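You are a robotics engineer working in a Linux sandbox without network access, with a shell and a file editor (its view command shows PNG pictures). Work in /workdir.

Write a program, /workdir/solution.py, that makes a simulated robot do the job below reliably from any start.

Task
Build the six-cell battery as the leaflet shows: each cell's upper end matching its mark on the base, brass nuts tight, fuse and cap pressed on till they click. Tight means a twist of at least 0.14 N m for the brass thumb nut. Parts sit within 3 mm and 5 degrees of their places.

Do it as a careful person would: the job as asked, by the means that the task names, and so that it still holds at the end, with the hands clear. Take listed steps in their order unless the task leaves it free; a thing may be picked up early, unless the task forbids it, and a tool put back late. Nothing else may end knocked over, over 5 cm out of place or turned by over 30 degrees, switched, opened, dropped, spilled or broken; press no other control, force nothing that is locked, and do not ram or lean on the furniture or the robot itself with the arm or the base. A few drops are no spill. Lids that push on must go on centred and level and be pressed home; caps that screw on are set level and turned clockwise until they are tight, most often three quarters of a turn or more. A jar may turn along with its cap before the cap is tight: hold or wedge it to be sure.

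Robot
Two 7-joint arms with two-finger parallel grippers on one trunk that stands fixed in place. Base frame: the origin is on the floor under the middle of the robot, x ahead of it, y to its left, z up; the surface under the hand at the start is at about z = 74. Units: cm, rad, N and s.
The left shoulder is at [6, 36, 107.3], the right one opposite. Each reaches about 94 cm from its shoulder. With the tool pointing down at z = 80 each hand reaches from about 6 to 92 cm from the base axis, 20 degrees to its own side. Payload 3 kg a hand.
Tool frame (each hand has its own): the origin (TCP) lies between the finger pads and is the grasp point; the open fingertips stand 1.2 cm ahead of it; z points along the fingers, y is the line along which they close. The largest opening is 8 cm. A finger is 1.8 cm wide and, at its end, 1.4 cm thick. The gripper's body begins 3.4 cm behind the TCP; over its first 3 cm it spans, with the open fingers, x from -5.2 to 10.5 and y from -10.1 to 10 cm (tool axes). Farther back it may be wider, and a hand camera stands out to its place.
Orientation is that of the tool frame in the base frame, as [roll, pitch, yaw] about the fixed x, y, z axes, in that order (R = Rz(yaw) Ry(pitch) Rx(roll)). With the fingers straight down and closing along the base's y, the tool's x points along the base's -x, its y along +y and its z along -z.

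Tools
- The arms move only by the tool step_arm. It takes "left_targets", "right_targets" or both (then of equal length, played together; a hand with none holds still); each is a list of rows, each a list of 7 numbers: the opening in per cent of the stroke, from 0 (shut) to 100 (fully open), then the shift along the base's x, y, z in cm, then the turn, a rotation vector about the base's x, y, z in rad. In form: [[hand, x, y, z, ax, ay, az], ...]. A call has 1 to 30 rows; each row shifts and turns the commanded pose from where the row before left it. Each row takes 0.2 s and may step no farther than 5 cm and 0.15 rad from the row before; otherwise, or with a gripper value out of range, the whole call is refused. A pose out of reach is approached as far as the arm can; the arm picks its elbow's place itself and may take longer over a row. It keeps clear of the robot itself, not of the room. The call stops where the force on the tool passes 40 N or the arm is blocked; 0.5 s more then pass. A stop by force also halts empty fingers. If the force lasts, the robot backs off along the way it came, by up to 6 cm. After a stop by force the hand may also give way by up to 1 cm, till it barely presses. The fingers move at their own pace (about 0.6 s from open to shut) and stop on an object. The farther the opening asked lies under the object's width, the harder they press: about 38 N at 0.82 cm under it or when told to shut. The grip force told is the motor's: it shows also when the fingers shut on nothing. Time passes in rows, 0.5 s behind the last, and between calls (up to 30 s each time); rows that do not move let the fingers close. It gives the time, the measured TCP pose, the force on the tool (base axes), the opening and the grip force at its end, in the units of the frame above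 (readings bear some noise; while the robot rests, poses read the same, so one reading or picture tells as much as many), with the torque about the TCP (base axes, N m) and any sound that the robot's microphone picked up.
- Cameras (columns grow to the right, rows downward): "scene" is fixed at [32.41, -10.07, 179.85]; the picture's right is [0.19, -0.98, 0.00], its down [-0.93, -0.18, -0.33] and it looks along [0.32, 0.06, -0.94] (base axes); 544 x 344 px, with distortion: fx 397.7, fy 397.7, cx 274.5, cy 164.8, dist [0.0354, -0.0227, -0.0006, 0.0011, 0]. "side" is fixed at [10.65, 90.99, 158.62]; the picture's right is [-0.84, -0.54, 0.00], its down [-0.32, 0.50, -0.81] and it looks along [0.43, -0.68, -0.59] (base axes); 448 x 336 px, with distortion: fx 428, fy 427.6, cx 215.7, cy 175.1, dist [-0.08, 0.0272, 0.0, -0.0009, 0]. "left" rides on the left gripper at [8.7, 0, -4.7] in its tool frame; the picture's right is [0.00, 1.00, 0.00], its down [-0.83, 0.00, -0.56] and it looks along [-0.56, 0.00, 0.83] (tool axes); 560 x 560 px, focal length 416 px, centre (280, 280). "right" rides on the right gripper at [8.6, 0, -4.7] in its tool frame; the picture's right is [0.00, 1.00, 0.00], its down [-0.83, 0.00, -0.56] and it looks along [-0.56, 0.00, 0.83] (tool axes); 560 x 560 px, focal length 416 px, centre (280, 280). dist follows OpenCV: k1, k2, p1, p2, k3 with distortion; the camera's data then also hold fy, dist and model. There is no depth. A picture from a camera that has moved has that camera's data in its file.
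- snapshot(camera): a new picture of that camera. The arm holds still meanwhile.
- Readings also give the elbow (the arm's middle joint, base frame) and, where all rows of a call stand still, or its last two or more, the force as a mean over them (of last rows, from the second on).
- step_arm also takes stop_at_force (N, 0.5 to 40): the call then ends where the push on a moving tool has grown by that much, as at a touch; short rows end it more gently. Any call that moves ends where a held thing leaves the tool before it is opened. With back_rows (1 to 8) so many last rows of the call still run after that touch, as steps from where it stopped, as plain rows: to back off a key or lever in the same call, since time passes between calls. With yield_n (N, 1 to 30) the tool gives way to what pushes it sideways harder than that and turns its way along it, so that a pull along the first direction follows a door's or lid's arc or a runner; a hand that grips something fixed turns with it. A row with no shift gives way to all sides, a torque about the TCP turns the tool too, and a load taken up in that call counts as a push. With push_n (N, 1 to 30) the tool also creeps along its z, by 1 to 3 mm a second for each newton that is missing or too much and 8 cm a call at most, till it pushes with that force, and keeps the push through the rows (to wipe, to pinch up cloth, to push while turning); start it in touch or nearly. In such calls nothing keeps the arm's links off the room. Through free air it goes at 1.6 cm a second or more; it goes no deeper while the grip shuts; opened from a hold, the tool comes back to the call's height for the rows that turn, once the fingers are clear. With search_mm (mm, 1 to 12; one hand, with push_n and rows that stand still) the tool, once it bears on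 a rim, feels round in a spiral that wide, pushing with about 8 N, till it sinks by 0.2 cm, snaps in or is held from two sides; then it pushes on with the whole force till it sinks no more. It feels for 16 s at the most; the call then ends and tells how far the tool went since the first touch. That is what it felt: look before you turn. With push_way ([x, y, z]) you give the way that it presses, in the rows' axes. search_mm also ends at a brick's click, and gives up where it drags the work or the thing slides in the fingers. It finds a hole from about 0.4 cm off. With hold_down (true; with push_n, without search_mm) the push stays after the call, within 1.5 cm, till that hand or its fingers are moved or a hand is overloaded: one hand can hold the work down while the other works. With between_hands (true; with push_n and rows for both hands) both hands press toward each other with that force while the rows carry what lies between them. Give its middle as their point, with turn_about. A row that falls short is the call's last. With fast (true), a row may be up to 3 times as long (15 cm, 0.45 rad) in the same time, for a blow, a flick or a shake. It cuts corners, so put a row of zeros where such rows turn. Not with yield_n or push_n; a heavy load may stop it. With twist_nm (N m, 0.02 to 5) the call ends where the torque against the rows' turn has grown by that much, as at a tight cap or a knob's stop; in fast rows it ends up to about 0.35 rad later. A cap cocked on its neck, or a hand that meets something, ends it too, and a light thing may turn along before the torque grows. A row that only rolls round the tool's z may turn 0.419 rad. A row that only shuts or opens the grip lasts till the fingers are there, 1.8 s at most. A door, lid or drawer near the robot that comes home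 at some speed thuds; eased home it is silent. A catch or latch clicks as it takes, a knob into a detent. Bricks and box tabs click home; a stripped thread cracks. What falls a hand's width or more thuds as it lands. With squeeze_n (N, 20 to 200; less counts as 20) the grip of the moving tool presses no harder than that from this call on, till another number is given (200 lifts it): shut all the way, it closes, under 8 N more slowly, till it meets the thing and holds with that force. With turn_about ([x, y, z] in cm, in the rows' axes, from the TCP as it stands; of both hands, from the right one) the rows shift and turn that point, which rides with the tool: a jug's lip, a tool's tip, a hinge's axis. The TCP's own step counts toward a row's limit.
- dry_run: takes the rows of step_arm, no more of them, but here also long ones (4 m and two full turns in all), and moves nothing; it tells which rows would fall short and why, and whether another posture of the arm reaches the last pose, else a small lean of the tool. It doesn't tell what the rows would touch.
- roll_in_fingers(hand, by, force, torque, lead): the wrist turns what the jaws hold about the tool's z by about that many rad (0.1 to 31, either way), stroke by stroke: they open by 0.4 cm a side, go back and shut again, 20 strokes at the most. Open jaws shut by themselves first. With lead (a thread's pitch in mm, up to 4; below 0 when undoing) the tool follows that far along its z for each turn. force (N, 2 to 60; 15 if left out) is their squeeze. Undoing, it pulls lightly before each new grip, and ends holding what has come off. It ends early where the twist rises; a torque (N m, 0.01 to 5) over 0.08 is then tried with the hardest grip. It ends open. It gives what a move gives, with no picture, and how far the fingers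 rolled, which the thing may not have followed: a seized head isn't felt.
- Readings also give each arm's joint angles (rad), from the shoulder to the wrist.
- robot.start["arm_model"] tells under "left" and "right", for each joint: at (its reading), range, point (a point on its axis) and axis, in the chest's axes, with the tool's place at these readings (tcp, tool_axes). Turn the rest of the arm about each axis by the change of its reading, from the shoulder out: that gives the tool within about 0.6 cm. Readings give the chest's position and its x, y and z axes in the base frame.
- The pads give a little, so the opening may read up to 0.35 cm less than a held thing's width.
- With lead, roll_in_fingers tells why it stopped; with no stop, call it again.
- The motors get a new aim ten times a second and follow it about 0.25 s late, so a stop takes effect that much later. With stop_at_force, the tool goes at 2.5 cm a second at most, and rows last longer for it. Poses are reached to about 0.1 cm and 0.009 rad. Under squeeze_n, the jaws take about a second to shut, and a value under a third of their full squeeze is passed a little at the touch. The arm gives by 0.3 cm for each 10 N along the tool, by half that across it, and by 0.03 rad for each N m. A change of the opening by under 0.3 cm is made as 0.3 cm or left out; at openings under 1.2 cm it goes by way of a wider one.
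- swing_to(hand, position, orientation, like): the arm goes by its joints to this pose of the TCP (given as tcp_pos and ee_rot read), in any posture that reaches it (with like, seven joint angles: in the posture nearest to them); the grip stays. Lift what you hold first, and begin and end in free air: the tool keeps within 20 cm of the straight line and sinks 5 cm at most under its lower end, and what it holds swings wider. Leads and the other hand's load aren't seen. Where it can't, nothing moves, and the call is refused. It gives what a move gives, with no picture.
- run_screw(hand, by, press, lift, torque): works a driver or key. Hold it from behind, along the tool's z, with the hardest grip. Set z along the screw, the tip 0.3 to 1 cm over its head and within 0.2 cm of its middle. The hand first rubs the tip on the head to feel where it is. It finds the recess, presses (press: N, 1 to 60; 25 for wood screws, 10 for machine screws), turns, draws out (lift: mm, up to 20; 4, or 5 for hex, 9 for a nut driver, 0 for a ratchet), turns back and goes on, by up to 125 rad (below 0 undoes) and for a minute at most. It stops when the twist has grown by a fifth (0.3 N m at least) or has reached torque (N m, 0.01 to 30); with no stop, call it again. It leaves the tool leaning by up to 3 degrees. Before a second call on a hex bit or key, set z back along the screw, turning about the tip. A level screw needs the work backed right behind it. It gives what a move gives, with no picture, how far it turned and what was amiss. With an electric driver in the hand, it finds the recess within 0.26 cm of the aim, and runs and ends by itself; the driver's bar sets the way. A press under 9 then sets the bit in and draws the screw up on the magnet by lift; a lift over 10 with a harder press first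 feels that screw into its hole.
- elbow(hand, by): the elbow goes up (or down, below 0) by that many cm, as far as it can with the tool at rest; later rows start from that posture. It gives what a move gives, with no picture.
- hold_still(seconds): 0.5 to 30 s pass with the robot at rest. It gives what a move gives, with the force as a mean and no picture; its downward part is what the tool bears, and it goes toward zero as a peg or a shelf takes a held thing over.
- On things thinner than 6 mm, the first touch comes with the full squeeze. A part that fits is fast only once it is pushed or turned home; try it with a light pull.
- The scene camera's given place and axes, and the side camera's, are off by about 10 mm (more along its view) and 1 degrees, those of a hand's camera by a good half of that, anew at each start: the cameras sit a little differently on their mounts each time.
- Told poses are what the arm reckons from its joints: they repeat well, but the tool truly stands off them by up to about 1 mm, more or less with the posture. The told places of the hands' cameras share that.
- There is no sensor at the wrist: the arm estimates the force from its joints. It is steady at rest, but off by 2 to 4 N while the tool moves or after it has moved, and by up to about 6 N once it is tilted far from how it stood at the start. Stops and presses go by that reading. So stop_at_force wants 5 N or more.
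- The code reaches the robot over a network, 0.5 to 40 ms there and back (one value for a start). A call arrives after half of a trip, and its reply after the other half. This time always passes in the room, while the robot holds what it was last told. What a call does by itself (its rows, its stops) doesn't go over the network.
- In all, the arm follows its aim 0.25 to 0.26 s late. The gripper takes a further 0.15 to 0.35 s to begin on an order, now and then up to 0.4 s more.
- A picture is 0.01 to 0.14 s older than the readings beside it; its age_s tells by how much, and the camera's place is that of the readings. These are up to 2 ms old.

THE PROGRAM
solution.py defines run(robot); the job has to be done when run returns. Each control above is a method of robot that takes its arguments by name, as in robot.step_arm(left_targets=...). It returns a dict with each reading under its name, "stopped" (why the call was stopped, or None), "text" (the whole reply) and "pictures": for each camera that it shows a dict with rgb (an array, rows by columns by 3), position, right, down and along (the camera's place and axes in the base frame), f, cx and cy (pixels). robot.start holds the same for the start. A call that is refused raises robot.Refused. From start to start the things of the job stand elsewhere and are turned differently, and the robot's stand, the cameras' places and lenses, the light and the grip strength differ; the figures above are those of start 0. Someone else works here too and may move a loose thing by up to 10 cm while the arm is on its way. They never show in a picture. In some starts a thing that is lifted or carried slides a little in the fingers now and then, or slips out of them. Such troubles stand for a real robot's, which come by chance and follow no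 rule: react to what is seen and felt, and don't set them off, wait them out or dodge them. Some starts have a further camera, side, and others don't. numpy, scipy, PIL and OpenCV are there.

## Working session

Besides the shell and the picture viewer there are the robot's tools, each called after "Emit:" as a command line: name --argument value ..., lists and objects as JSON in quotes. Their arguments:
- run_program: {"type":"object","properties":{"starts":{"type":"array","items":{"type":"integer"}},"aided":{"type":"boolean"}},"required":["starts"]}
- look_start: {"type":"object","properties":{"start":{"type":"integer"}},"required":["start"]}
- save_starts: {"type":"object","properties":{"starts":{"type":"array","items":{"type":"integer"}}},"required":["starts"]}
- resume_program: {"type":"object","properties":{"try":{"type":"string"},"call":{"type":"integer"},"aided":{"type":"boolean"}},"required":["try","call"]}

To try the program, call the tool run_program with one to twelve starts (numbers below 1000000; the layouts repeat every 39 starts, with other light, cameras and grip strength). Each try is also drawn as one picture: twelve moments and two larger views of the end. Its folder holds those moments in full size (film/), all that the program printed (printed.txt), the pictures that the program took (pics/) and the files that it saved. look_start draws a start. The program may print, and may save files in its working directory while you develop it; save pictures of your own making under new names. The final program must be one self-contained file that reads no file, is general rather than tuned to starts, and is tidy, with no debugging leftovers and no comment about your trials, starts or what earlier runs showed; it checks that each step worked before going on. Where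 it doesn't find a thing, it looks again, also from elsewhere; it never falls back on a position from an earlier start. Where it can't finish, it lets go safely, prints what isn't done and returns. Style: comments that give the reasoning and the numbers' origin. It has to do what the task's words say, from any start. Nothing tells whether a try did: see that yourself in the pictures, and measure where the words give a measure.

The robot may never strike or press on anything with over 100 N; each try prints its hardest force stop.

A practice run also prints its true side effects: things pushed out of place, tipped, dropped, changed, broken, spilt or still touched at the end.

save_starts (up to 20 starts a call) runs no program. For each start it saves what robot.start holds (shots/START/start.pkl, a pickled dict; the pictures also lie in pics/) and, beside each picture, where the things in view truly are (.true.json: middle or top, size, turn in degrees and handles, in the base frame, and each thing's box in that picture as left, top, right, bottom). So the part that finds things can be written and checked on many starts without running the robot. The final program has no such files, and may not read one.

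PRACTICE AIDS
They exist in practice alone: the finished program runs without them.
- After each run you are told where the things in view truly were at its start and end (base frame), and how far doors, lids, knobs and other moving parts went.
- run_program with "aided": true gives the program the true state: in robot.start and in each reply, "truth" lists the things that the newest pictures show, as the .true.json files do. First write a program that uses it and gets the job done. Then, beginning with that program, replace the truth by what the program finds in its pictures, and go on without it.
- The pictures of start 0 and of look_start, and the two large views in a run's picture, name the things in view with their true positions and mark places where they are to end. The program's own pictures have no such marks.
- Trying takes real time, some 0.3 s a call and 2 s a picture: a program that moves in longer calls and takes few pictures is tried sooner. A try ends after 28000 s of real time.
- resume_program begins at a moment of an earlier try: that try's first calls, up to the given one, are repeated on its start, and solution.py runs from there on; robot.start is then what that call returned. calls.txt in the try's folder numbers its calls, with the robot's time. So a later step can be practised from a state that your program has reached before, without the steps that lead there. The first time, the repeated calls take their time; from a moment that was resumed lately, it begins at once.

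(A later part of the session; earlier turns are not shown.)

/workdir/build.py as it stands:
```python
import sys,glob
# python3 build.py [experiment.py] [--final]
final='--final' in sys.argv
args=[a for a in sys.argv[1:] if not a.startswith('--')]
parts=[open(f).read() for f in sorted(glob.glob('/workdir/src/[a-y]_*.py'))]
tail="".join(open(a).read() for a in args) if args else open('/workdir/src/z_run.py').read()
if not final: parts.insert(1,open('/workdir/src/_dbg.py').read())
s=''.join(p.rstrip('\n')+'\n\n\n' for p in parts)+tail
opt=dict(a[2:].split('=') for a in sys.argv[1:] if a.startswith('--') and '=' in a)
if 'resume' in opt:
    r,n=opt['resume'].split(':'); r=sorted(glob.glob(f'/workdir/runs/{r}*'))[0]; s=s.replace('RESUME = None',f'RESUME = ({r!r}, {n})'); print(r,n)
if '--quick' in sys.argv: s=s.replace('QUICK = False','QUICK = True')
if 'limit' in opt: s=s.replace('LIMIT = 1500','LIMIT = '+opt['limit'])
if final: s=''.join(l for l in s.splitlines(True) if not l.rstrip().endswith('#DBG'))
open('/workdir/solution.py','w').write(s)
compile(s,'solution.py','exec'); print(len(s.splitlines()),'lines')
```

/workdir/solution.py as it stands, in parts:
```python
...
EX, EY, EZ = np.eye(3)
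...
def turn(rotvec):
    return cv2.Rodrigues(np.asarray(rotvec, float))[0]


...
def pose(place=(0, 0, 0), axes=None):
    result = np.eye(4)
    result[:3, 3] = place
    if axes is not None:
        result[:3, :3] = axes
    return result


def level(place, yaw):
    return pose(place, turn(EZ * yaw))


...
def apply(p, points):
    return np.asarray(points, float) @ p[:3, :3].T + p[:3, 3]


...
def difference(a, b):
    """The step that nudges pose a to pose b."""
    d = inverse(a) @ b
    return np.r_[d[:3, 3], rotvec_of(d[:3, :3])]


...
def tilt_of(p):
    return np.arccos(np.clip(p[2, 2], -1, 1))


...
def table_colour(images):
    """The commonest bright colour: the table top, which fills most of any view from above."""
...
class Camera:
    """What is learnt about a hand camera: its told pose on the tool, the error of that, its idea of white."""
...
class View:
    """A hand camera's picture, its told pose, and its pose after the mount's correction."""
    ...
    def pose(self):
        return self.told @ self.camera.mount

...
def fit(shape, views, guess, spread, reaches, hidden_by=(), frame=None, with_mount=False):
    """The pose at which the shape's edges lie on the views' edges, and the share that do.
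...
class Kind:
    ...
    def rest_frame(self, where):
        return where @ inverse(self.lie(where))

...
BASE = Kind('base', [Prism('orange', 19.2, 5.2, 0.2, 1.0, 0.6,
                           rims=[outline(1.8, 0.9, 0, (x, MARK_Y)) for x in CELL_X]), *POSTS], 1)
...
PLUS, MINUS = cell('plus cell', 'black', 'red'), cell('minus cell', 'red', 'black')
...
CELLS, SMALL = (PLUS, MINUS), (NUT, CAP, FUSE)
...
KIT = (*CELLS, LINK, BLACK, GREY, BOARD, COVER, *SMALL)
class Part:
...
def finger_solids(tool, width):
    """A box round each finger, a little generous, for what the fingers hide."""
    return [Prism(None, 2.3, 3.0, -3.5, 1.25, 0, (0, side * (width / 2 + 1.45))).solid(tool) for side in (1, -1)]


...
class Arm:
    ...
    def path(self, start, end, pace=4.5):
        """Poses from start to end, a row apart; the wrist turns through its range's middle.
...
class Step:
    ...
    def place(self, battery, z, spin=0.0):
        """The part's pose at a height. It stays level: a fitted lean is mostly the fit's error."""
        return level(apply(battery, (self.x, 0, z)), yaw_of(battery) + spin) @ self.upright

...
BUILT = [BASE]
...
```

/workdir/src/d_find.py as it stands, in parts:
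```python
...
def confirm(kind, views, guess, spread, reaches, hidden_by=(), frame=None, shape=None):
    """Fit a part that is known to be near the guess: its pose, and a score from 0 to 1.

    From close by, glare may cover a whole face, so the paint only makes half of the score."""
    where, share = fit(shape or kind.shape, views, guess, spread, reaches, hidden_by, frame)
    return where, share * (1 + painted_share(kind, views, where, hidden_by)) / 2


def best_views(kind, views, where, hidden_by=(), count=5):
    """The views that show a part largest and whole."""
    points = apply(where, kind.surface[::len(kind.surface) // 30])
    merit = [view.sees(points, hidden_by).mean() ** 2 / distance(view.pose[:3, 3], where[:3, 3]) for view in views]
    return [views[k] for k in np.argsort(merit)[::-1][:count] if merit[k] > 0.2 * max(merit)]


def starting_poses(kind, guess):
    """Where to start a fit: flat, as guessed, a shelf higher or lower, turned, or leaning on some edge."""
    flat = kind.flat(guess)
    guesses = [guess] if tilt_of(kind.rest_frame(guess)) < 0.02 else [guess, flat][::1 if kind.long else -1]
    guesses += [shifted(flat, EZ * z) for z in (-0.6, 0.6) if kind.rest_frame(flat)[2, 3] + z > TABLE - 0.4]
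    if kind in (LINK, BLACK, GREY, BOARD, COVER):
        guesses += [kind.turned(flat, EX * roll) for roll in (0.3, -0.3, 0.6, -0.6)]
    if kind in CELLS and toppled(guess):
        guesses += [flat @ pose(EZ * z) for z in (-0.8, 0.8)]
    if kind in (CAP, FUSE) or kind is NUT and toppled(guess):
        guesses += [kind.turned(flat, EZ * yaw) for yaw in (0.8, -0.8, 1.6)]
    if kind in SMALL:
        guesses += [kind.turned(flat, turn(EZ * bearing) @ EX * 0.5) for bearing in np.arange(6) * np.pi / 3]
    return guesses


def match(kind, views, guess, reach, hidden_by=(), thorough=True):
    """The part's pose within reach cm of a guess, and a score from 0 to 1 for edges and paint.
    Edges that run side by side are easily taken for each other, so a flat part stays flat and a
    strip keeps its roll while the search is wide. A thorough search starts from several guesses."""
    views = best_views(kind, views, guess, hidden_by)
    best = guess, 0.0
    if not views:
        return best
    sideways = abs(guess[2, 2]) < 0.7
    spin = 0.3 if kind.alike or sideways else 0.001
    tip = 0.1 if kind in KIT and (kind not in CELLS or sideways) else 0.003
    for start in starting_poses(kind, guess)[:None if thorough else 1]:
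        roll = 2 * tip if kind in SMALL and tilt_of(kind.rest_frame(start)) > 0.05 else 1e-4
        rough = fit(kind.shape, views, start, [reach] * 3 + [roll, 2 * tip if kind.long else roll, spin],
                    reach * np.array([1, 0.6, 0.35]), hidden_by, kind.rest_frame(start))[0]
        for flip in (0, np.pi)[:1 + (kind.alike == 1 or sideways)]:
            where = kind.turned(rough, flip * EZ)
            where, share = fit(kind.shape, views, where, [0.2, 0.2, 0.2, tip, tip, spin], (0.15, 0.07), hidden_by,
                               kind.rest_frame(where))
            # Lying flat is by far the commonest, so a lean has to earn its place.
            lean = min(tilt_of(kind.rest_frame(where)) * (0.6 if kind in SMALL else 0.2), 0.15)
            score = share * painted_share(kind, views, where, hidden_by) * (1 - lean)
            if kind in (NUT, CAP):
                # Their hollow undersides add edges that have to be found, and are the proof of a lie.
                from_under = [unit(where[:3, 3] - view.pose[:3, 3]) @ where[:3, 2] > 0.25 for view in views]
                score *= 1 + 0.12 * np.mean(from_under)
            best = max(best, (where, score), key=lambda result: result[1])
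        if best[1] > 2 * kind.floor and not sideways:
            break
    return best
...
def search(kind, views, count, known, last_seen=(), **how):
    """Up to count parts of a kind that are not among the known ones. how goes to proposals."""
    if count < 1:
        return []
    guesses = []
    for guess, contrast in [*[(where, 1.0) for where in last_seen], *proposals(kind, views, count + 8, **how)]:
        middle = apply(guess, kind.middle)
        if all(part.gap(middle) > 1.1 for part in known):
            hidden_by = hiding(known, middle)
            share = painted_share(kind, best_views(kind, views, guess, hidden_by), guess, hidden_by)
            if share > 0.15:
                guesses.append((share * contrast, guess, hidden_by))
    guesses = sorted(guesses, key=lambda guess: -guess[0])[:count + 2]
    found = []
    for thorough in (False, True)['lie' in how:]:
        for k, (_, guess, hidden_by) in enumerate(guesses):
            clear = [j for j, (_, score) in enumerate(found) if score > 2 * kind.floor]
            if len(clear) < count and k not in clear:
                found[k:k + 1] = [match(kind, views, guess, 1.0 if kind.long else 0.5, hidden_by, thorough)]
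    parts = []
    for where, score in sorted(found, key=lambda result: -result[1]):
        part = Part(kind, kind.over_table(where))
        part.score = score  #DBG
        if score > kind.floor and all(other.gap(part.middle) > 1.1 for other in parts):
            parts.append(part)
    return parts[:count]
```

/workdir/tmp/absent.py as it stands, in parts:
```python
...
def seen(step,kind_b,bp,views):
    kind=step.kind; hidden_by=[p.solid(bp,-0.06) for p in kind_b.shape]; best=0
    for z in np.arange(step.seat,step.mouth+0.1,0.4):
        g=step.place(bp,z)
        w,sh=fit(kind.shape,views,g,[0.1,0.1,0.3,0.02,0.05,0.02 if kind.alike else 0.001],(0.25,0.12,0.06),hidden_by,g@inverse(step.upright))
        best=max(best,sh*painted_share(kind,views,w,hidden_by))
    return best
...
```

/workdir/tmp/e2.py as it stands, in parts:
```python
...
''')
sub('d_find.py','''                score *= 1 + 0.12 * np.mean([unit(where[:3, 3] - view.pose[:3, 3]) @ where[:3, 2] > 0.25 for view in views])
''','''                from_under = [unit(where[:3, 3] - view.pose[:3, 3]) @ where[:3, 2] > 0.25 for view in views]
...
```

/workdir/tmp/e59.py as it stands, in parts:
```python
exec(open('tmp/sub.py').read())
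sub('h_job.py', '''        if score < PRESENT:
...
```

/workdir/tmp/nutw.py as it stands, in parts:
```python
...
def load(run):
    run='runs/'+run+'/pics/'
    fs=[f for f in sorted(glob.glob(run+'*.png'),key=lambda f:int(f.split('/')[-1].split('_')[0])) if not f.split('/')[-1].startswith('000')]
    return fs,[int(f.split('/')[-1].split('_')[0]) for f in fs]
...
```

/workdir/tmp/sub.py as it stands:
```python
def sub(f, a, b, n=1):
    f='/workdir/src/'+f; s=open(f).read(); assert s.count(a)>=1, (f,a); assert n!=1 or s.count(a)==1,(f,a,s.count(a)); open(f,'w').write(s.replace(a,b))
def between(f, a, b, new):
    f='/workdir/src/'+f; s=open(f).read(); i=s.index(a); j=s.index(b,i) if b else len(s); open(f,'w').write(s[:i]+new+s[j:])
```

View /workdir/pics/a.png

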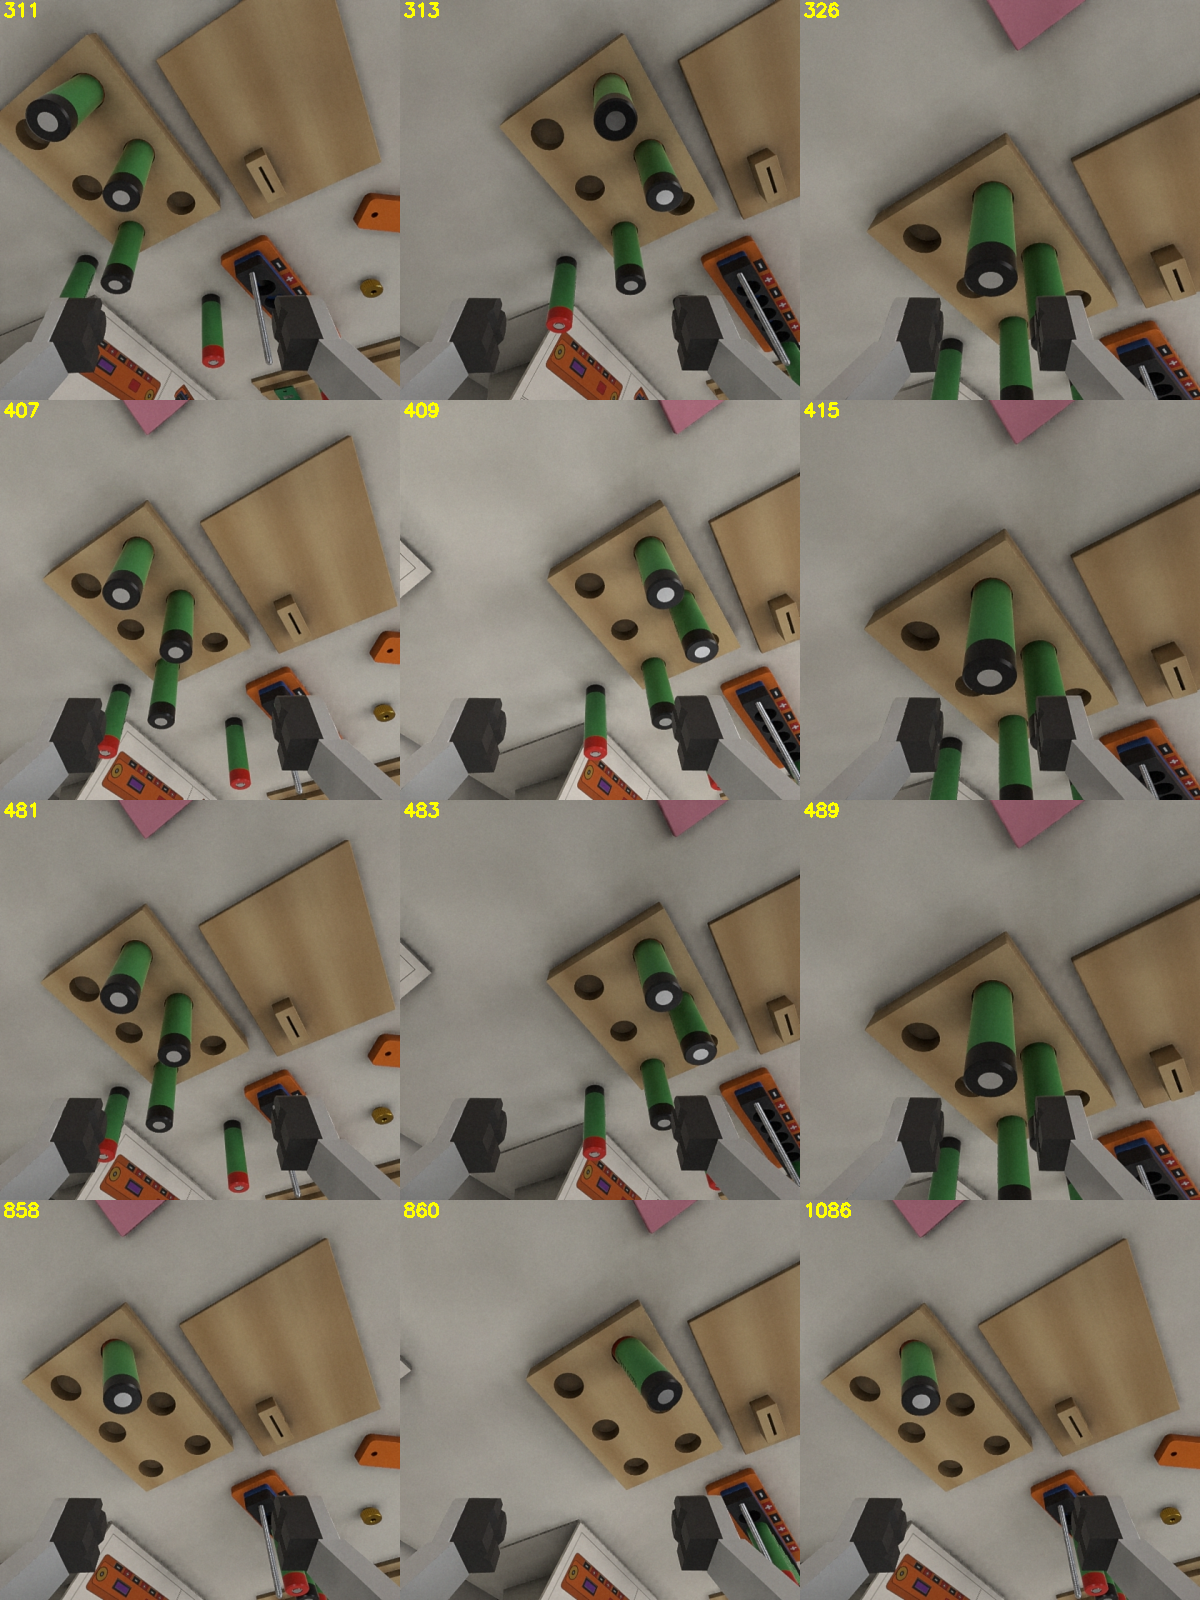

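```bash
cd /workdir && export PYTHONPATH=$PYTHONPATH:/workdir && python3 - <<'EOF'
exec(open('tmp/sub.py').read())
sub('d_find.py',
"""        guesses += [flat @ pose(EZ * z) for z in (-0.8, 0.8)]
""",
"""        guesses += [flat @ pose(EZ * z) for z in (-0.8, 0.8)]
    elif kind in CELLS:
        # A cell that has dropped back into its rack may lean in the hole; it is its top that was seen.
        guesses += [flat @ pose(6.4 * EZ, turn(turn(EZ * bearing) @ EX * 0.2)) @ pose(-6.4 * EZ)
                    for bearing in np.arange(6) * np.pi / 3]
""")
sub('d_find.py',
"""    tip = 0.1 if kind in KIT and (kind not in CELLS or sideways) else 0.003
    for start in starting_poses(kind, guess)[:None if thorough else 1]:
        roll = 2 * tip if kind in SMALL and tilt_of(kind.rest_frame(start)) > 0.05 else 1e-4
""",
"""    stands = kind in CELLS and not sideways
    for start in starting_poses(kind, guess)[:None if thorough else 1]:
        leans = tilt_of(kind.rest_frame(start)) > 0.05
        tip = 0.1 if kind in KIT and (leans or not stands) else 0.003
        roll = 2 * tip if leans and (stands or kind in SMALL) else 1e-4
""")
sub('d_find.py',
"""(0.6 if kind in SMALL else 0.2), 0.15)""",
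"""(0.6 if stands or kind in SMALL else 0.2), 0.15)""")
EOF
python3 build.py --final && cp solution.py tmp/new6.py && cp old/final_5.py solution.py && cp old/final_5.py tmp/old5.py
cat > tmp/lean.py <<'EOF'
import sys,glob,json,importlib,numpy as np,time,pickle
from PIL import Image
sys.path.insert(0,'/workdir/tmp')
np.set_printoptions(precision=2,suppress=True,linewidth=200)
S=importlib.import_module(sys.argv[1])
run='/workdir/runs/064_start289/pics/'
fs=[f for f in sorted(glob.glob(run+'*.png'),key=lambda f:int(f.split('/')[-1].split('_')[0])) if not f.split('/')[-1].startswith('000')]
num=lambda f:int(f.split('/')[-1].split('_')[0])
cams={s:S.Camera() for s in ('left','right')}
def view(f,width=8):
    j=json.load(open(f[:-3]+'json')); j['rgb']=np.array(Image.open(f).convert('RGB'))
    v=S.View(j,cams[f[:-4].split('_')[-1]]); v.solids=S.finger_solids(v.tool,width); return v
first=[view(f) for f in fs[:38]]
base=S.level((63.7,3.9,74),-86*S.DEG)
for s,c in cams.items():
    own=[v for v in first if v.camera is c]
    c.white=S.table_colour([v.rgb for v in own[:12]])
    vs=own[12:]+S.best_views(S.BASE,own[:12],base)
    w,sh=S.fit(S.BASE.shape,vs,base,[1,1,0.002,0.003,0.003,0.1],(1.5,1,*(0.5,0.25,0.1,0.05)*3),with_mount=True)
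    print(s,len(vs),w[:3,3],sh,S.difference(np.eye(4),c.mount))
pickle.dump({s:(c.mount,c.white) for s,c in cams.items()},open('/workdir/tmp/cams289.pkl','wb'))
by={num(f):f for f in fs}
for a,b,g in ((407,409,(66.6,-23.8)),(481,483,(66.6,-23.8)),(858,860,(65.5,-23.0)),(858,860,(66,-23.4)),(1086,1088,(65.5,-23.0)),(1539,1541,(65.4,-22.8))):
    vs=[view(by[a],6),view(by[b],6)]; t=time.time()
    w,sc=S.match(S.MINUS,vs,S.pose((*g,74.6)),0.6)
    print(a,S.apply(w,S.MINUS.middle),'tilt',round(S.tilt_of(w)/S.DEG,1),round(sc,2),round(S.confirm(S.MINUS,vs,w,[0.01]*6,(0.07,))[1],2),round(time.time()-t,1))
z=np.array([json.load(open(f[:-3]+'json'))['position'][2] for f in fs])
starts=[k for k in range(3,len(fs)-24) if z[k-1]<108 and (z[k:k+24]>108).all()]
bat=S.Part(S.BUILT[7],base)
for k in starts:
    if num(fs[k])>480 and num(fs[k])<1800:
        vs=[view(f) for f in fs[k:k+24]]; t=time.time()
        ps=S.search(S.MINUS,vs,3 if num(fs[k])<600 else 1,[bat])
        print('survey',num(fs[k]),[(p.middle,round(S.tilt_of(p.pose)/S.DEG,1)) for p in ps],round(time.time()-t,1))
EOF
(python3 tmp/lean.py old5 > tmp/o5.txt 2>&1 &) ; python3 tmp/lean.py new6; sleep 3; echo OLD; cat tmp/o5.txt
```

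```text
2490 lines
left 12 [63.68  3.85 74.  ] 0.9001028353165859 [-0.4  -0.03 -0.45 -0.   -0.   -0.01]
right 12 [63.82  3.88 74.  ] 0.8943735933983495 [ 0.45  0.15 -0.83  0.02 -0.    0.01]
407 [ 66.74 -23.84  78.11] tilt 0.1 0.52 0.62 0.1
481 [ 66.75 -23.88  78.22] tilt 0.1 0.49 0.58 0.1
858 [ 66.13 -23.43  78.27] tilt 15.6 0.5 0.65 0.4
858 [ 66.07 -23.48  78.27] tilt 15.3 0.49 0.63 0.4
1086 [ 66.05 -23.44  78.19] tilt 14.3 0.48 0.63 0.4
1539 [ 66.12 -23.39  78.25] tilt 14.8 0.48 0.61 0.5
survey 496 [(array([ 71.4 , -13.24,  78.11]), np.float64(0.0)), (array([ 66.47, -18.7 ,  78.1 ]), np.float64(0.1))] 3.1
survey 751 [(array([ 66.11, -23.49,  78.27]), np.float64(15.5))] 2.5
survey 864 [] 1.8
survey 980 [(array([ 66.11, -23.45,  78.29]), np.float64(15.2))] 2.9
survey 1093 [] 1.9
survey 1207 [(array([ 66.12, -23.49,  78.26]), np.float64(15.3))] 2.6
survey 1319 [(array([40.88, 45.43, 77.56]), np.float64(13.2))] 1.8
survey 1433 [(array([ 66.12, -23.45,  78.26]), np.float64(15.1))] 2.5
survey 1545 [(array([40.94, 45.45, 77.57]), np.float64(13.1))] 1.8
survey 1660 [(array([ 66.11, -23.46,  78.25]), np.float64(15.3))] 2.2
survey 1772 [] 2.0
OLD
left 12 [63.68  3.85 74.  ] 0.9001028353165859 [-0.4  -0.03 -0.45 -0.   -0.   -0.01]
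right 12 [63.82  3.88 74.  ] 0.8943735933983495 [ 0.45  0.15 -0.83  0.02 -0.    0.01]
407 [ 66.74 -23.84  78.11] tilt 0.1 0.52 0.62 0.1
481 [ 66.75 -23.88  78.22] tilt 0.1 0.49 0.58 0.1
858 [ 65.44 -22.96  78.14] tilt 0.0 0.18 0.22 0.2
858 [ 65.75 -22.93  77.77] tilt 0.0 0.1 0.14 0.2
1086 [ 65.45 -22.96  78.08] tilt 0.0 0.18 0.22 0.2
1539 [ 65.44 -22.98  78.14] tilt 0.0 0.19 0.23 0.2
survey 496 [(array([ 71.4 , -13.24,  78.11]), np.float64(0.0)), (array([ 66.47, -18.7 ,  78.1 ]), np.float64(0.1))] 1.4
survey 751 [] 1.2
survey 864 [] 0.9
survey 980 [] 1.2
survey 1093 [] 0.8
survey 1207 [] 1.2
survey 1319 [] 0.9
survey 1433 [] 1.2
survey 1545 [] 1.0
survey 1660 [] 1.3
survey 1772 [] 1.0
```

View /workdir/runs/064_start284/film.png

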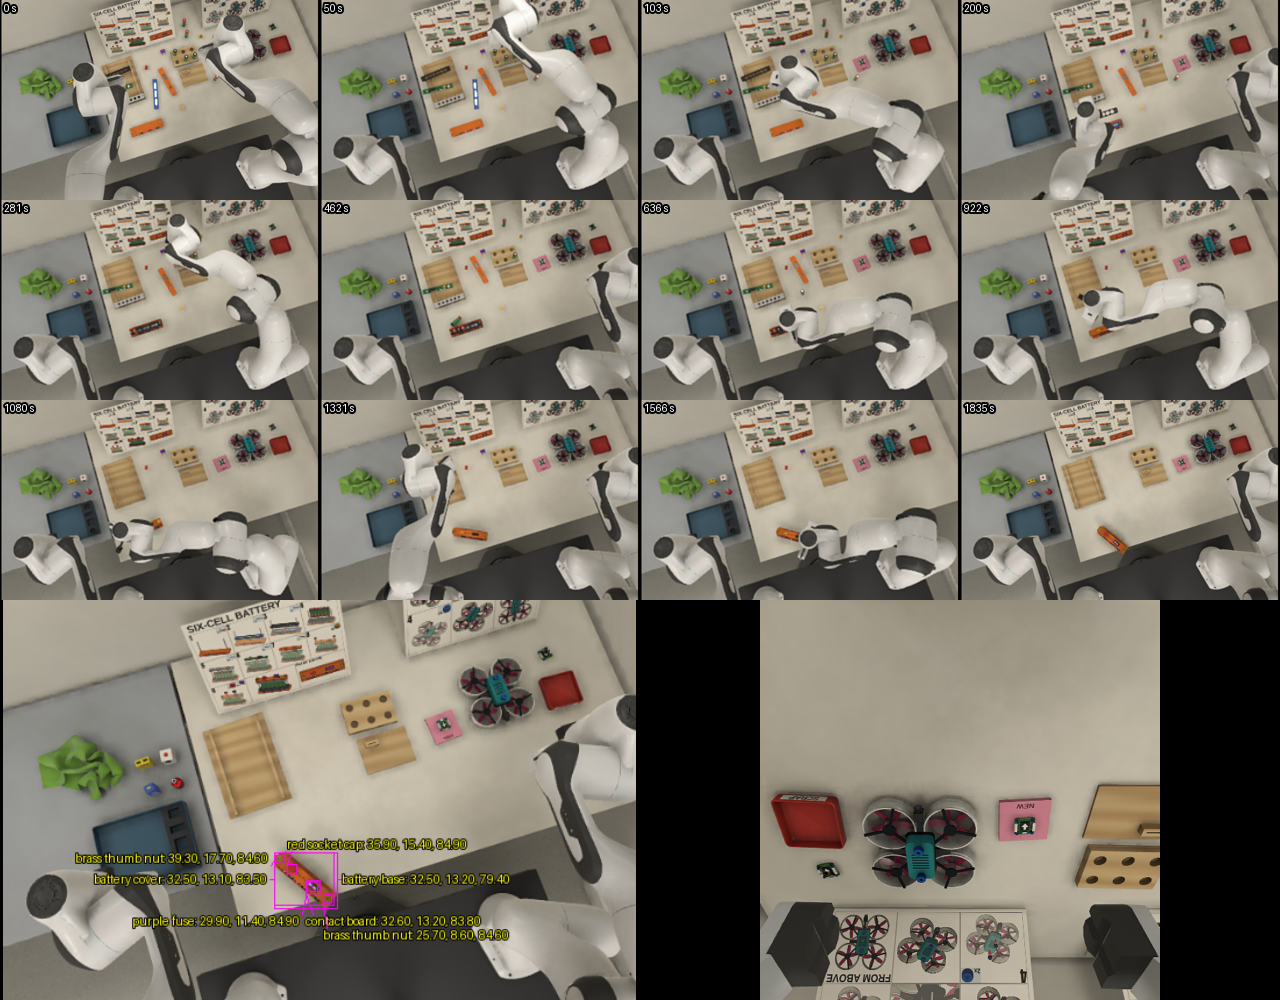

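```bash
cd /workdir && export PYTHONPATH=$PYTHONPATH:/workdir && python3 - <<'EOF'
s=open('tmp/new6.py').read().replace("        if score > kind.floor and all(other.gap","        part.score = score\n        if score > kind.floor and all(other.gap")
open('tmp/new6s.py','w').write(s)
t=open('tmp/lean.py').read().replace("round(S.tilt_of(p.pose)/S.DEG,1))","round(float(S.tilt_of(p.pose)/S.DEG),1),round(p.score,2))").replace("<1800","<3000")
open('tmp/lean.py','w').write(t)
EOF
python3 tmp/lean.py new6s | grep survey
python3 - <<'EOF'
import glob,json,numpy as np
run='/workdir/runs/064_start284'
calls=[l.split() for l in open(run+'/calls.txt')]
fs=[f for f in sorted(glob.glob(run+'/pics/*.png'),key=lambda f:int(f.split('/')[-1].split('_')[0])) if not f.split('/')[-1].startswith('000')]
snaps=[c for c in calls if c[3]=='snapshot']
print(len(fs),len(snaps))
for f,c in zip(fs,snaps):
    if float(c[1])>1130:
        j=json.load(open(f[:-3]+'json')); p=np.array(j['position'])
        if p[2]<108: print(f.split('/')[-1][:-4],c[0],c[1],p.round(0),end='; ')
EOF
```

```text
survey 496 [(array([ 71.4 , -13.24,  78.11]), 0.0, np.float64(0.5)), (array([ 66.47, -18.7 ,  78.1 ]), 0.1, np.float64(0.4))] 3.4
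survey 751 [(array([ 66.11, -23.49,  78.27]), 15.5, 0.45)] 2.7
survey 864 [] 2.1
survey 980 [(array([ 66.11, -23.45,  78.29]), 15.2, 0.45)] 2.9
survey 1093 [] 2.3
survey 1207 [(array([ 66.12, -23.49,  78.26]), 15.3, 0.44)] 3.4
survey 1319 [(array([40.88, 45.43, 77.56]), 13.2, np.float64(0.26))] 2.0
survey 1433 [(array([ 66.12, -23.45,  78.26]), 15.1, 0.45)] 2.8
survey 1545 [(array([40.94, 45.45, 77.57]), 13.1, np.float64(0.25))] 2.0
survey 1660 [(array([ 66.11, -23.46,  78.25]), 15.3, 0.44)] 2.7
survey 1772 [] 2.0
survey 1886 [(array([ 66.1 , -23.51,  78.28]), 15.4, 0.45)] 2.8
survey 1998 [] 2.0
survey 2113 [(array([ 66.11, -23.48,  78.23]), 15.1, 0.44)] 2.5
survey 2225 [(array([40.86, 45.51, 77.56]), 13.6, np.float64(0.25))] 1.9
survey 2339 [(array([ 66.13, -23.49,  78.23]), 15.4, 0.45)] 2.5
survey 2449 [] 1.8
survey 2562 [(array([ 66.12, -23.47,  78.27]), 15.4, 0.44)] 2.5
survey 2674 [] 1.9
survey 2788 [(array([ 66.1 , -23.46,  78.27]), 15.2, 0.46)] 2.5
439 439
1059_right 1005 1136.1 [30. 26. 90.]; 1068_right 1013 1150.1 [30. 26. 90.]; 1071_right 1016 1154.9 [35. -2. 98.]; 1073_right 1018 1156.1 [47. -1. 98.]; 1076_right 1021 1159.4 [41. -1. 91.]; 1083_right 1028 1170.2 [33. 12. 91.]; 1091_right 1036 1184.8 [33. 12. 90.]; 1098_right 1043 1194.2 [35. -0. 90.]; 1106_right 1050 1206.5 [34. 13. 90.]; 1113_right 1057 1216.5 [37. -1. 90.]; 1120_right 1064 1223.3 [35. -0. 90.]; 1127_right 1071 1237.5 [34. 13. 90.]; 1134_right 1078 1248.4 [35. -0. 90.]; 1141_right 1085 1259.9 [47.  3. 90.]; 1149_right 1092 1266.7 [40. -2. 90.]; 1152_right 1095 1269.5 [33. 15. 98.]; 1154_right 1097 1270.7 [45. 16. 98.]; 1157_right 1100 1274.5 [40. 15. 90.]; 1164_right 1107 1283.9 [33. 18. 90.]; 1171_right 1114 1292.1 [38. 15. 90.]; 1178_right 1121 1299.4 [36. 15. 90.]; 1185_right 1128 1312.3 [37.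 15. 90.]; 1243_right 1185 1389.5 [41. 11. 98.]; 1245_right 1187 1390.9 [30. 16. 98.]; 1248_right 1190 1394.3 [36. 13. 90.]; 1256_right 1197 1406.7 [34. 14. 90.]; 1314_right 1254 1487.3 [40.  9. 98.]; 1316_right 1256 1488.5 [29. 14. 98.]; 1319_right 1259 1491.6 [34. 12. 90.]; 1326_right 1266 1501.3 [45. 24. 90.]; 1333_right 1273 1509.4 [40. 11. 90.]; 1340_right 1280 1515.2 [39. 11. 90.]; 1343_right 1283 1517.9 [32. -6. 98.]; 1345_right 1285 1519.1 [22. -0. 98.]; 1348_right 1288 1522.4 [29. 15. 98.]; 1350_right 1290 1523.6 [39.  9. 98.]; 1352_right 1292 1525.4 [31. -5. 98.]; 1354_right 1294 1526.6 [20.  1. 98.]; 1357_right 1297 1530.2 [26. -2. 90.]; 1364_right 1304 1543.6 [23. 10. 90.]; 1373_right 1313 1555.4 [24. -2. 90.]; 1382_right 1322 1564.8 [24. -2. 90.]; 1392_right 1331 1573.9 [24. -2. 90.]; 1399_right 1338 1580.3 [32. -3. 90.]; 1403_right 1342 1584.7 [29. 15. 98.]; 1405_right 1344 1585.9 [39.  9. 98.]; 1408_right 1347 1591.1 [35. 11. 90.]; 1415_right 1354 1604.6 [33. 23. 90.]; 1424_right 1363 1616.0 [33. 12. 90.]; 1433_right 1372 1625.0 [33. 12. 90.]; 1442_right 1381 1634.1 [33. 12. 90.]; 1449_right 1388 1641.1 [40.  9. 90.]; 1453_right 1392 1645.5 [70. -4. 88.]; 1455_right 1394 1647.3 [ 71. -12.  88.]; 1460_right 1398 1654.0 [71. -8. 82.]; 1464_right 1402 1659.0 [71. -8. 82.]; 1468_right 1406 1665.2 [57. -9. 80.]; 1476_left 1414 1676.8 [51. 14. 85.]; 1478_left 1416 1677.8 [59. 14. 85.]; 1482_left 1420 1683.3 [55. 12. 79.]; 1486_left 1424 1688.5 [56. 11. 80.]; 1489_left 1427 1693.2 [40. 11. 99.]; 1491_left 1429 1694.4 [32.  2. 99.]; 1552_left 1487 1765.5 [37. 11. 99.]; 1554_left 1489 1766.7 [27.  4. 99.]; 1556_left 1491 1768.8 [31. 10. 98.]; 1559_left 1494 1770.4 [31. 10. 97.]; 1564_left 1499 1775.8 [31. 10. 96.]; 1568_left 1503 1781.1 [20. 15. 99.]; 1570_left 1505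 1782.3 [30. 22. 99.]; 1576_left 1511 1789.5 [20. 15. 99.]; 1578_left 1513 1790.7 [30. 22. 99.]; 1581_left 1516 1793.5 [74. 14. 90.]; 1583_left 1518 1794.7 [81. 11. 90.]; 1587_left 1522 1799.7 [78. 13. 83.]; 1591_left 1526 1804.6 [78. 13. 84.]; 1594_left 1529 1807.8 [36. 26. 95.]; 1596_left 1531 1809.0 [26. 19. 95.]; 1598_left 1533 1810.6 [31. 23. 93.]; 1601_left 1536 1812.2 [31. 23. 92.]; 1608_left 1543 1818.9 [31. 23. 91.]; 1612_left 1547 1822.6 [36. 26. 98.]; 1614_left 1549 1823.8 [26. 19. 98.]; 1621_left 1555 1830.6 [26. 19. 98.]; 1623_left 1557 1831.8 [36. 26. 98.]; 
```

```bash
cd /workdir && python3 - <<'EOF'
import cv2,numpy as np,glob
run='/workdir/runs/064_start284/pics/'
ims=[]
for n in (1149,1152,1157,1164,1171,1178,1185,1243,1248,1256,1314,1319,1326,1333,1340,1343,1357,1364,1373,1382,1392,1399,1403,1408,1415,1424,1433,1442,1449,1489):
    f=glob.glob(f'{run}{n}_*.png')[0]
    im=cv2.resize(cv2.imread(f),(265,265),interpolation=cv2.INTER_AREA); cv2.putText(im,str(n),(3,16),0,0.6,(0,255,255),2); ims.append(im)
cv2.imwrite('pics/a.png',np.vstack([np.hstack(ims[k:k+6]) for k in range(0,30,6)]))
EOF
sed -n '1100,1130p;1190,1199p' runs/064_start284/calls.txt | tr '\n' ';'
```

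```text
1100 1274.5 s snapshot;1101 1275.3 s step_arm;1102 1278.1 s step_arm;1103 1279.4 s step_arm;1104 1280.2 s step_arm;1105 1282.7 s step_arm;1106 1283.8 s step_arm;1107 1283.9 s snapshot;1108 1284.7 s step_arm;1109 1287.0 s step_arm;1110 1288.1 s step_arm;1111 1288.9 s step_arm;1112 1290.9 s step_arm;1113 1292.0 s step_arm;1114 1292.1 s snapshot;1115 1292.8 s step_arm;1116 1294.2 s step_arm;1117 1295.3 s step_arm;1118 1296.1 s step_arm;1119 1298.0 s step_arm;1120 1299.4 s step_arm;1121 1299.4 s snapshot;1122 1300.2 s step_arm;1123 1305.3 s step_arm;1124 1306.7 s step_arm;1125 1307.4 s step_arm;1126 1311.2 s step_arm;1127 1312.3 s step_arm;1128 1312.3 s snapshot;1129 1313.7 s step_arm;1130 1316.4 s swing_to;1190 1394.3 s snapshot;1191 1395.1 s step_arm;1192 1400.1 s step_arm;1193 1401.4 s step_arm;1194 1402.2 s step_arm;1195 1405.5 s step_arm;1196 1406.7 s step_arm;1197 1406.7 s snapshot;1198 1408.1 s step_arm;1199 1410.5 s swing_to;
```

View /workdir/pics/a.png

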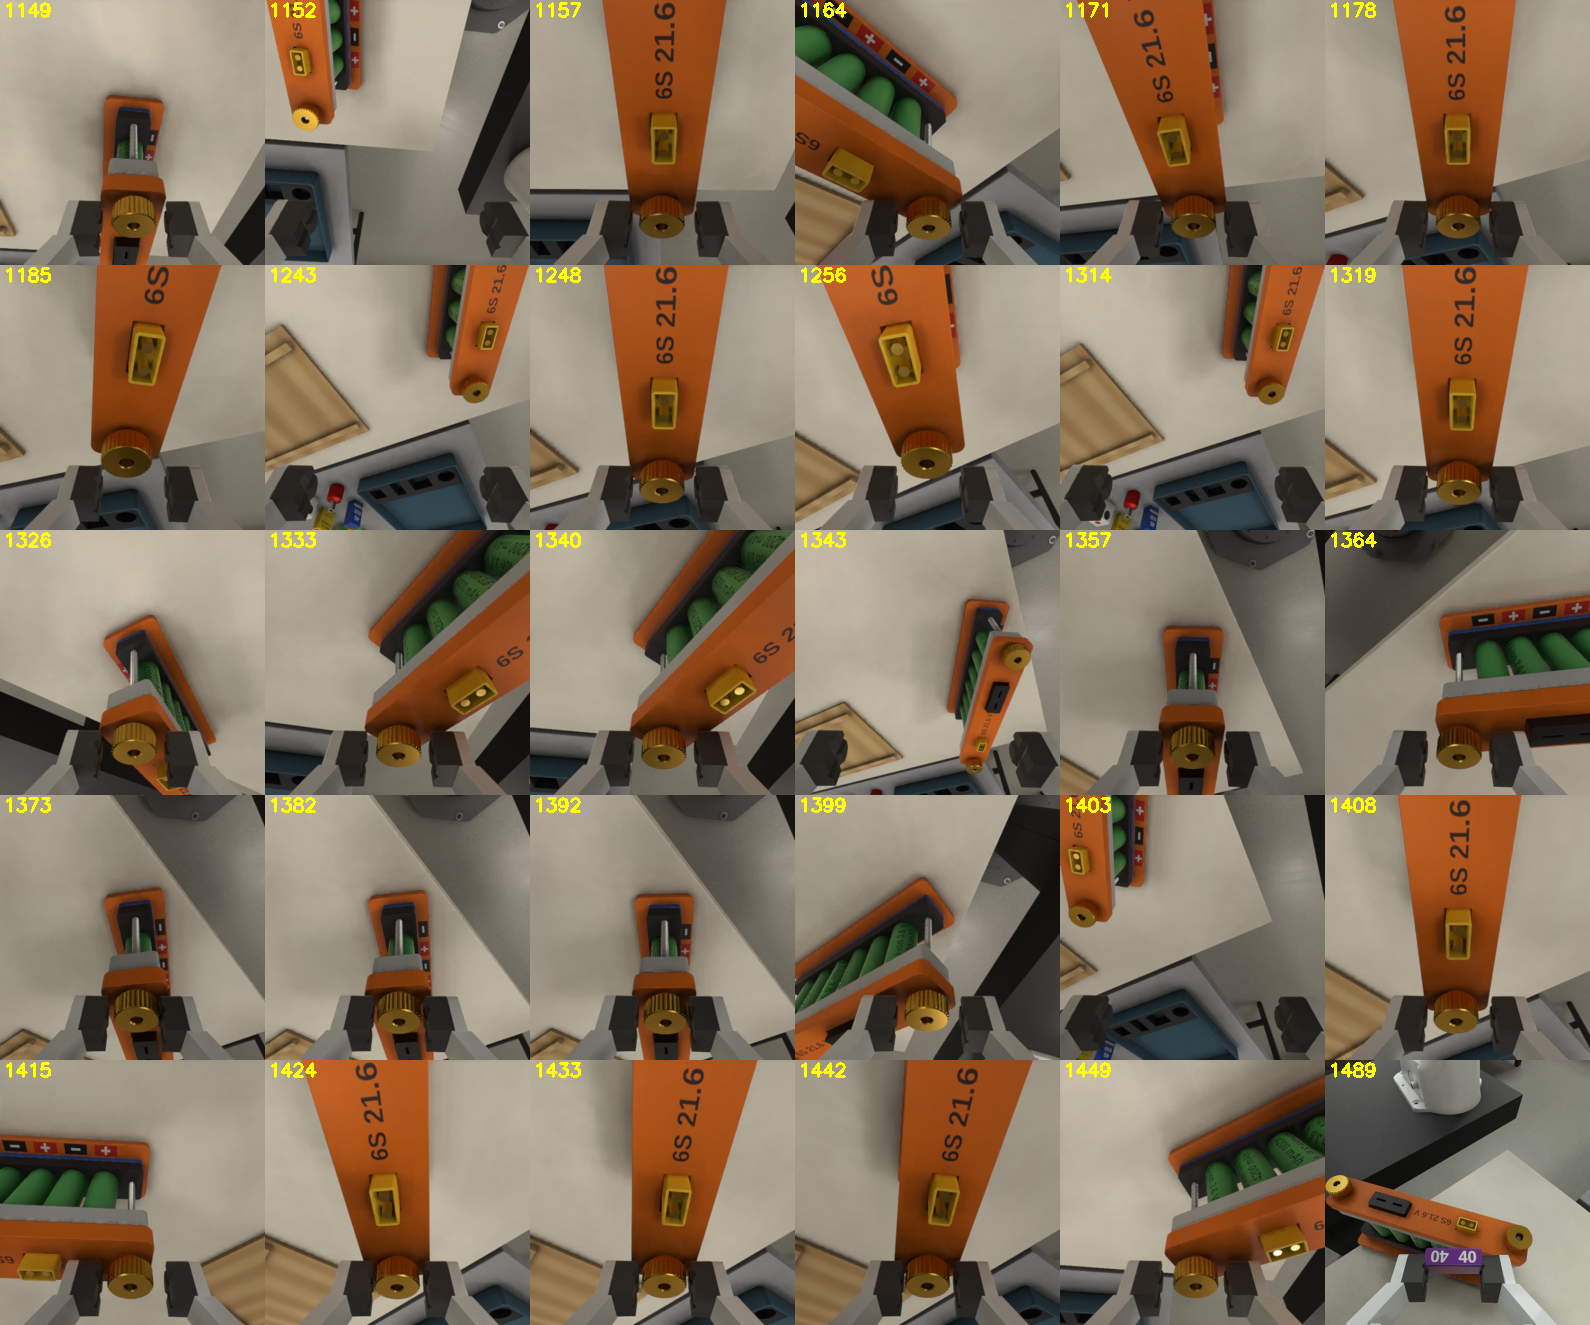

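```bash
cd /workdir && export PYTHONPATH=$PYTHONPATH:/workdir && python3 - <<'EOF'
import glob,json,numpy as np,pickle,re
lay={}
for d in glob.glob('shots/*'):
    try: n=int(d.split('/')[-1])
    except: continue
    for f in glob.glob(d+'/pics/*scene*.true.json'):
        t=json.load(open(f)); t=t if isinstance(t,list) else t.get('things',t)
        b=[x for x in t if 'battery base' in x['name']]
        if b: lay[n%39]=(b[0]['centre'],b[0].get('yaw'))
edge={}
for f in glob.glob('runs/04[3-9]*/bench1.pkl')+glob.glob('runs/05*/bench1.pkl'):
    n=int(re.search(r'start(\d+)',f).group(1))%39
    r=pickle.load(open(f,'rb'))['room']; L=r['leaflets']
    edge[n]=24+0.3*np.nonzero(L>0)[0].min()-59
for k in sorted(lay):
    c,y=lay[k]; px=c[0]-8.2*abs(np.cos(np.radians(y)))
    e=edge.get(k,np.nan)
    if px<50: print(k,np.round(c[:2],1),y,'post',round(px,1),'edge',round(e,1),'mid-edge',round(c[0]-e,1))
print(len(lay),sorted(np.round(list(edge.values()))))
EOF
```

```text
1 [44.  -0.2] -173.0 post 35.9 edge 25.6 mid-edge 18.4
7 [51.5  2.1] 26.0 post 44.1 edge nan mid-edge nan
9 [53.8  0. ] -175.0 post 45.6 edge nan mid-edge nan
11 [39.9 14.5] -89.0 post 39.8 edge nan mid-edge nan
19 [53.7 -0.5] -22.0 post 46.1 edge 23.2 mid-edge 30.5
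23 [52.7 11.5] 164.0 post 44.8 edge 21.7 mid-edge 31.0
26 [39.3 -7.4] -71.0 post 36.6 edge 23.2 mid-edge 16.1
30 [46.6  9.7] 55.0 post 41.9 edge 28.3 mid-edge 18.3
39 [np.float64(18.0), np.float64(18.0), np.float64(20.0), np.float64(21.0), np.float64(22.0), np.float64(22.0), np.float64(22.0), np.float64(22.0), np.float64(22.0), np.float64(22.0), np.float64(22.0), np.float64(23.0), np.float64(23.0), np.float64(23.0), np.float64(23.0), np.float64(23.0), np.float64(23.0), np.float64(23.0), np.float64(23.0), np.float64(23.0), np.float64(23.0), np.float64(25.0), np.float64(26.0), np.float64(26.0), np.float64(27.0), np.float64(27.0), np.float64(28.0), np.float64(28.0), np.float64(28.0), np.float64(28.0), np.float64(32.0), np.float64(33.0), np.float64(33.0)]
```

```bash
cd /workdir && export PYTHONPATH=$PYTHONPATH:/workdir && python3 - <<'EOF'
exec(open('tmp/sub.py').read())
sub('d_find.py',
"""            # Lying flat is by far the commonest, so a lean has to earn its place.
            lean = min(tilt_of(kind.rest_frame(where)) * (0.6 if stands or kind in SMALL else 0.2), 0.15)
""",
"""            # Resting flat is by far the commonest, so a lean has to earn its place, a standing cell's most of all.
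            per_rad, most = (1.2, 0.3) if stands else (0.6 if kind in SMALL else 0.2, 0.15)
            lean = min(per_rad * tilt_of(kind.rest_frame(where)), most)
""")
EOF
python3 build.py --final && cp solution.py tmp/new6.py && cp old/final_5.py solution.py
python3 - <<'EOF'
s=open('tmp/new6.py').read().replace("        if score > kind.floor and all(other.gap","        part.score = score\n        print('     found',part.middle,round(score,2))\n        if score > kind.floor and all(other.gap")
s=s.replace("            if share > 0.15:\n","            print('   prop',middle,round(float(contrast),2),round(share,2))\n            if share > 0.15:\n")
open('tmp/new6s.py','w').write(s)
t=open('tmp/lean.py').read().replace("<3000","<1400")
open('tmp/lean.py','w').write(t)
EOF
python3 tmp/lean.py new6s
```

```text
2491 lines
left 12 [63.68  3.85 74.  ] 0.9001028353165859 [-0.4  -0.03 -0.45 -0.   -0.   -0.01]
right 12 [63.82  3.88 74.  ] 0.8943735933983495 [ 0.45  0.15 -0.83  0.02 -0.    0.01]
407 [ 66.74 -23.84  78.11] tilt 0.1 0.52 0.62 0.1
481 [ 66.75 -23.88  78.22] tilt 0.1 0.49 0.58 0.1
858 [ 66.13 -23.43  78.27] tilt 15.6 0.41 0.65 0.6
858 [ 66.07 -23.48  78.27] tilt 15.3 0.4 0.63 0.5
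1086 [ 66.05 -23.44  78.19] tilt 14.3 0.4 0.63 0.5
1539 [ 66.12 -23.39  78.25] tilt 14.8 0.39 0.61 0.5
   prop [ 71.4 -13.2  78.1] 0.62 0.73
   prop [41.4 48.9 77.5] 0.59 0.45
   prop [ 66.3 -18.6  78.1] 0.56 0.57
   prop [44.4 48.9 77.5] 0.55 0.46
   prop [55.5 48.9 77.5] 0.54 0.41
   prop [48.3 48.9 77.5] 0.52 0.4
   prop [41.4 45.3 77.5] 0.5 0.55
   prop [55.2 45.3 78.1] 0.49 0.42
   prop [46.5 48.6 78.1] 0.48 0.35
   prop [ 65.4 -23.1  78.1] 0.44 0.33
   prop [ 60.6 -53.7  78.1] 0.43 0.18
     found [ 71.4  -13.24  78.11] 0.5
     found [ 66.47 -18.7   78.1 ] 0.4
     found [40.89 45.49 77.56] 0.19
     found [44.4  49.33 77.6 ] 0.11
     found [40.86 49.07 77.69] 0.09
survey 496 [(array([ 71.4 , -13.24,  78.11]), 0.0, np.float64(0.5)), (array([ 66.47, -18.7 ,  78.1 ]), 0.1, np.float64(0.4))] 3.3
   prop [ 63.9 -54.   77.5] 0.62 0.24
   prop [ 65.4 -23.1  78.1] 0.59 0.44
   prop [ 53.4 -48.9  77.5] 0.53 0.27
   prop [54.3 47.4 78.1] 0.53 0.37
   prop [47.7 47.7 77.5] 0.53 0.34
   prop [40.5 47.4 77.5] 0.53 0.25
   prop [52.5 47.7 77.5] 0.49 0.37
     found [ 66.11 -23.49  78.27] 0.37
     found [54.32 47.38 77.94] 0.08
     found [52.54 47.21 77.56] 0.05
survey 751 [(array([ 66.11, -23.49,  78.27]), 15.5, 0.37)] 2.6
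   prop [41.7 48.6 78.1] 0.55 0.47
   prop [44.4 48.6 78.1] 0.54 0.45
   prop [55.2 48.6 78.1] 0.53 0.42
   prop [48.3 48.9 77.5] 0.51 0.4
   prop [55.2 45.3 78.1] 0.49 0.42
   prop [41.4 45.3 77.5] 0.47 0.53
   prop [46.5 48.6 78.1] 0.47 0.37
     found [41.02 45.46 77.56] 0.16
     found [44.51 49.08 78.27] 0.12
     found [41.   48.91 78.21] 0.09
survey 864 [] 1.9
   prop [ 63.6 -54.   77.5] 0.61 0.26
   prop [ 65.4 -23.1  78.1] 0.59 0.44
   prop [47.4 47.4 78.1] 0.55 0.37
   prop [54.6 47.7 77.5] 0.53 0.31
   prop [ 53.4 -48.9  77.5] 0.5 0.27
   prop [40.5 47.4 77.5] 0.49 0.25
   prop [54.9 44.4 77.5] 0.47 0.32
   prop [45.6 47.7 77.5] 0.46 0.33
     found [ 66.11 -23.45  78.29] 0.37
     found [54.45 47.61 77.76] 0.06
     found [47.56 47.35 77.81] 0.06
survey 980 [(array([ 66.11, -23.45,  78.29]), 15.2, 0.37)] 2.8
   prop [41.4 48.9 77.5] 0.57 0.44
   prop [55.2 48.6 78.1] 0.56 0.42
   prop [44.4 48.9 77.5] 0.55 0.46
   prop [41.4 45.3 77.5] 0.51 0.56
   prop [48.3 48.9 77.5] 0.51 0.41
   prop [55.2 45.3 78.1] 0.5 0.42
   prop [46.5 48.6 78.1] 0.47 0.36
     found [40.92 45.46 77.55] 0.19
     found [44.42 49.4  77.65] 0.13
     found [40.84 49.13 77.62] 0.09
survey 1093 [] 1.8
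   prop [ 63.6 -54.   77.5] 0.6 0.25
   prop [ 65.4 -23.1  78.1] 0.59 0.44
   prop [47.7 47.7 77.5] 0.54 0.36
   prop [54.6 47.7 77.5] 0.52 0.31
   prop [ 53.4 -48.9  77.5] 0.51 0.27
   prop [40.5 47.4 77.5] 0.48 0.25
   prop [52.5 47.7 77.5] 0.48 0.37
   prop [54.9 44.4 77.5] 0.46 0.32
     found [ 66.12 -23.49  78.26] 0.36
     found [52.51 47.19 77.56] 0.06
     found [48.04 47.43 77.53] 0.05
survey 1207 [(array([ 66.12, -23.49,  78.26]), 15.3, 0.36)] 2.5
   prop [41.4 48.9 77.5] 0.57 0.44
   prop [55.5 48.9 77.5] 0.53 0.41
   prop [44.4 48.9 77.5] 0.52 0.46
   prop [48.3 48.6 77.5] 0.51 0.39
   prop [41.4 45.3 77.5] 0.5 0.54
   prop [55.2 45.  78.1] 0.49 0.42
   prop [46.5 48.9 77.5] 0.48 0.39
   prop [110.7 -39.9  78.1] 0.48 0.13
     found [40.88 45.43 77.56] 0.22
     found [44.39 49.45 77.55] 0.13
     found [40.84 49.13 77.54] 0.09
survey 1319 [] 2.0
```

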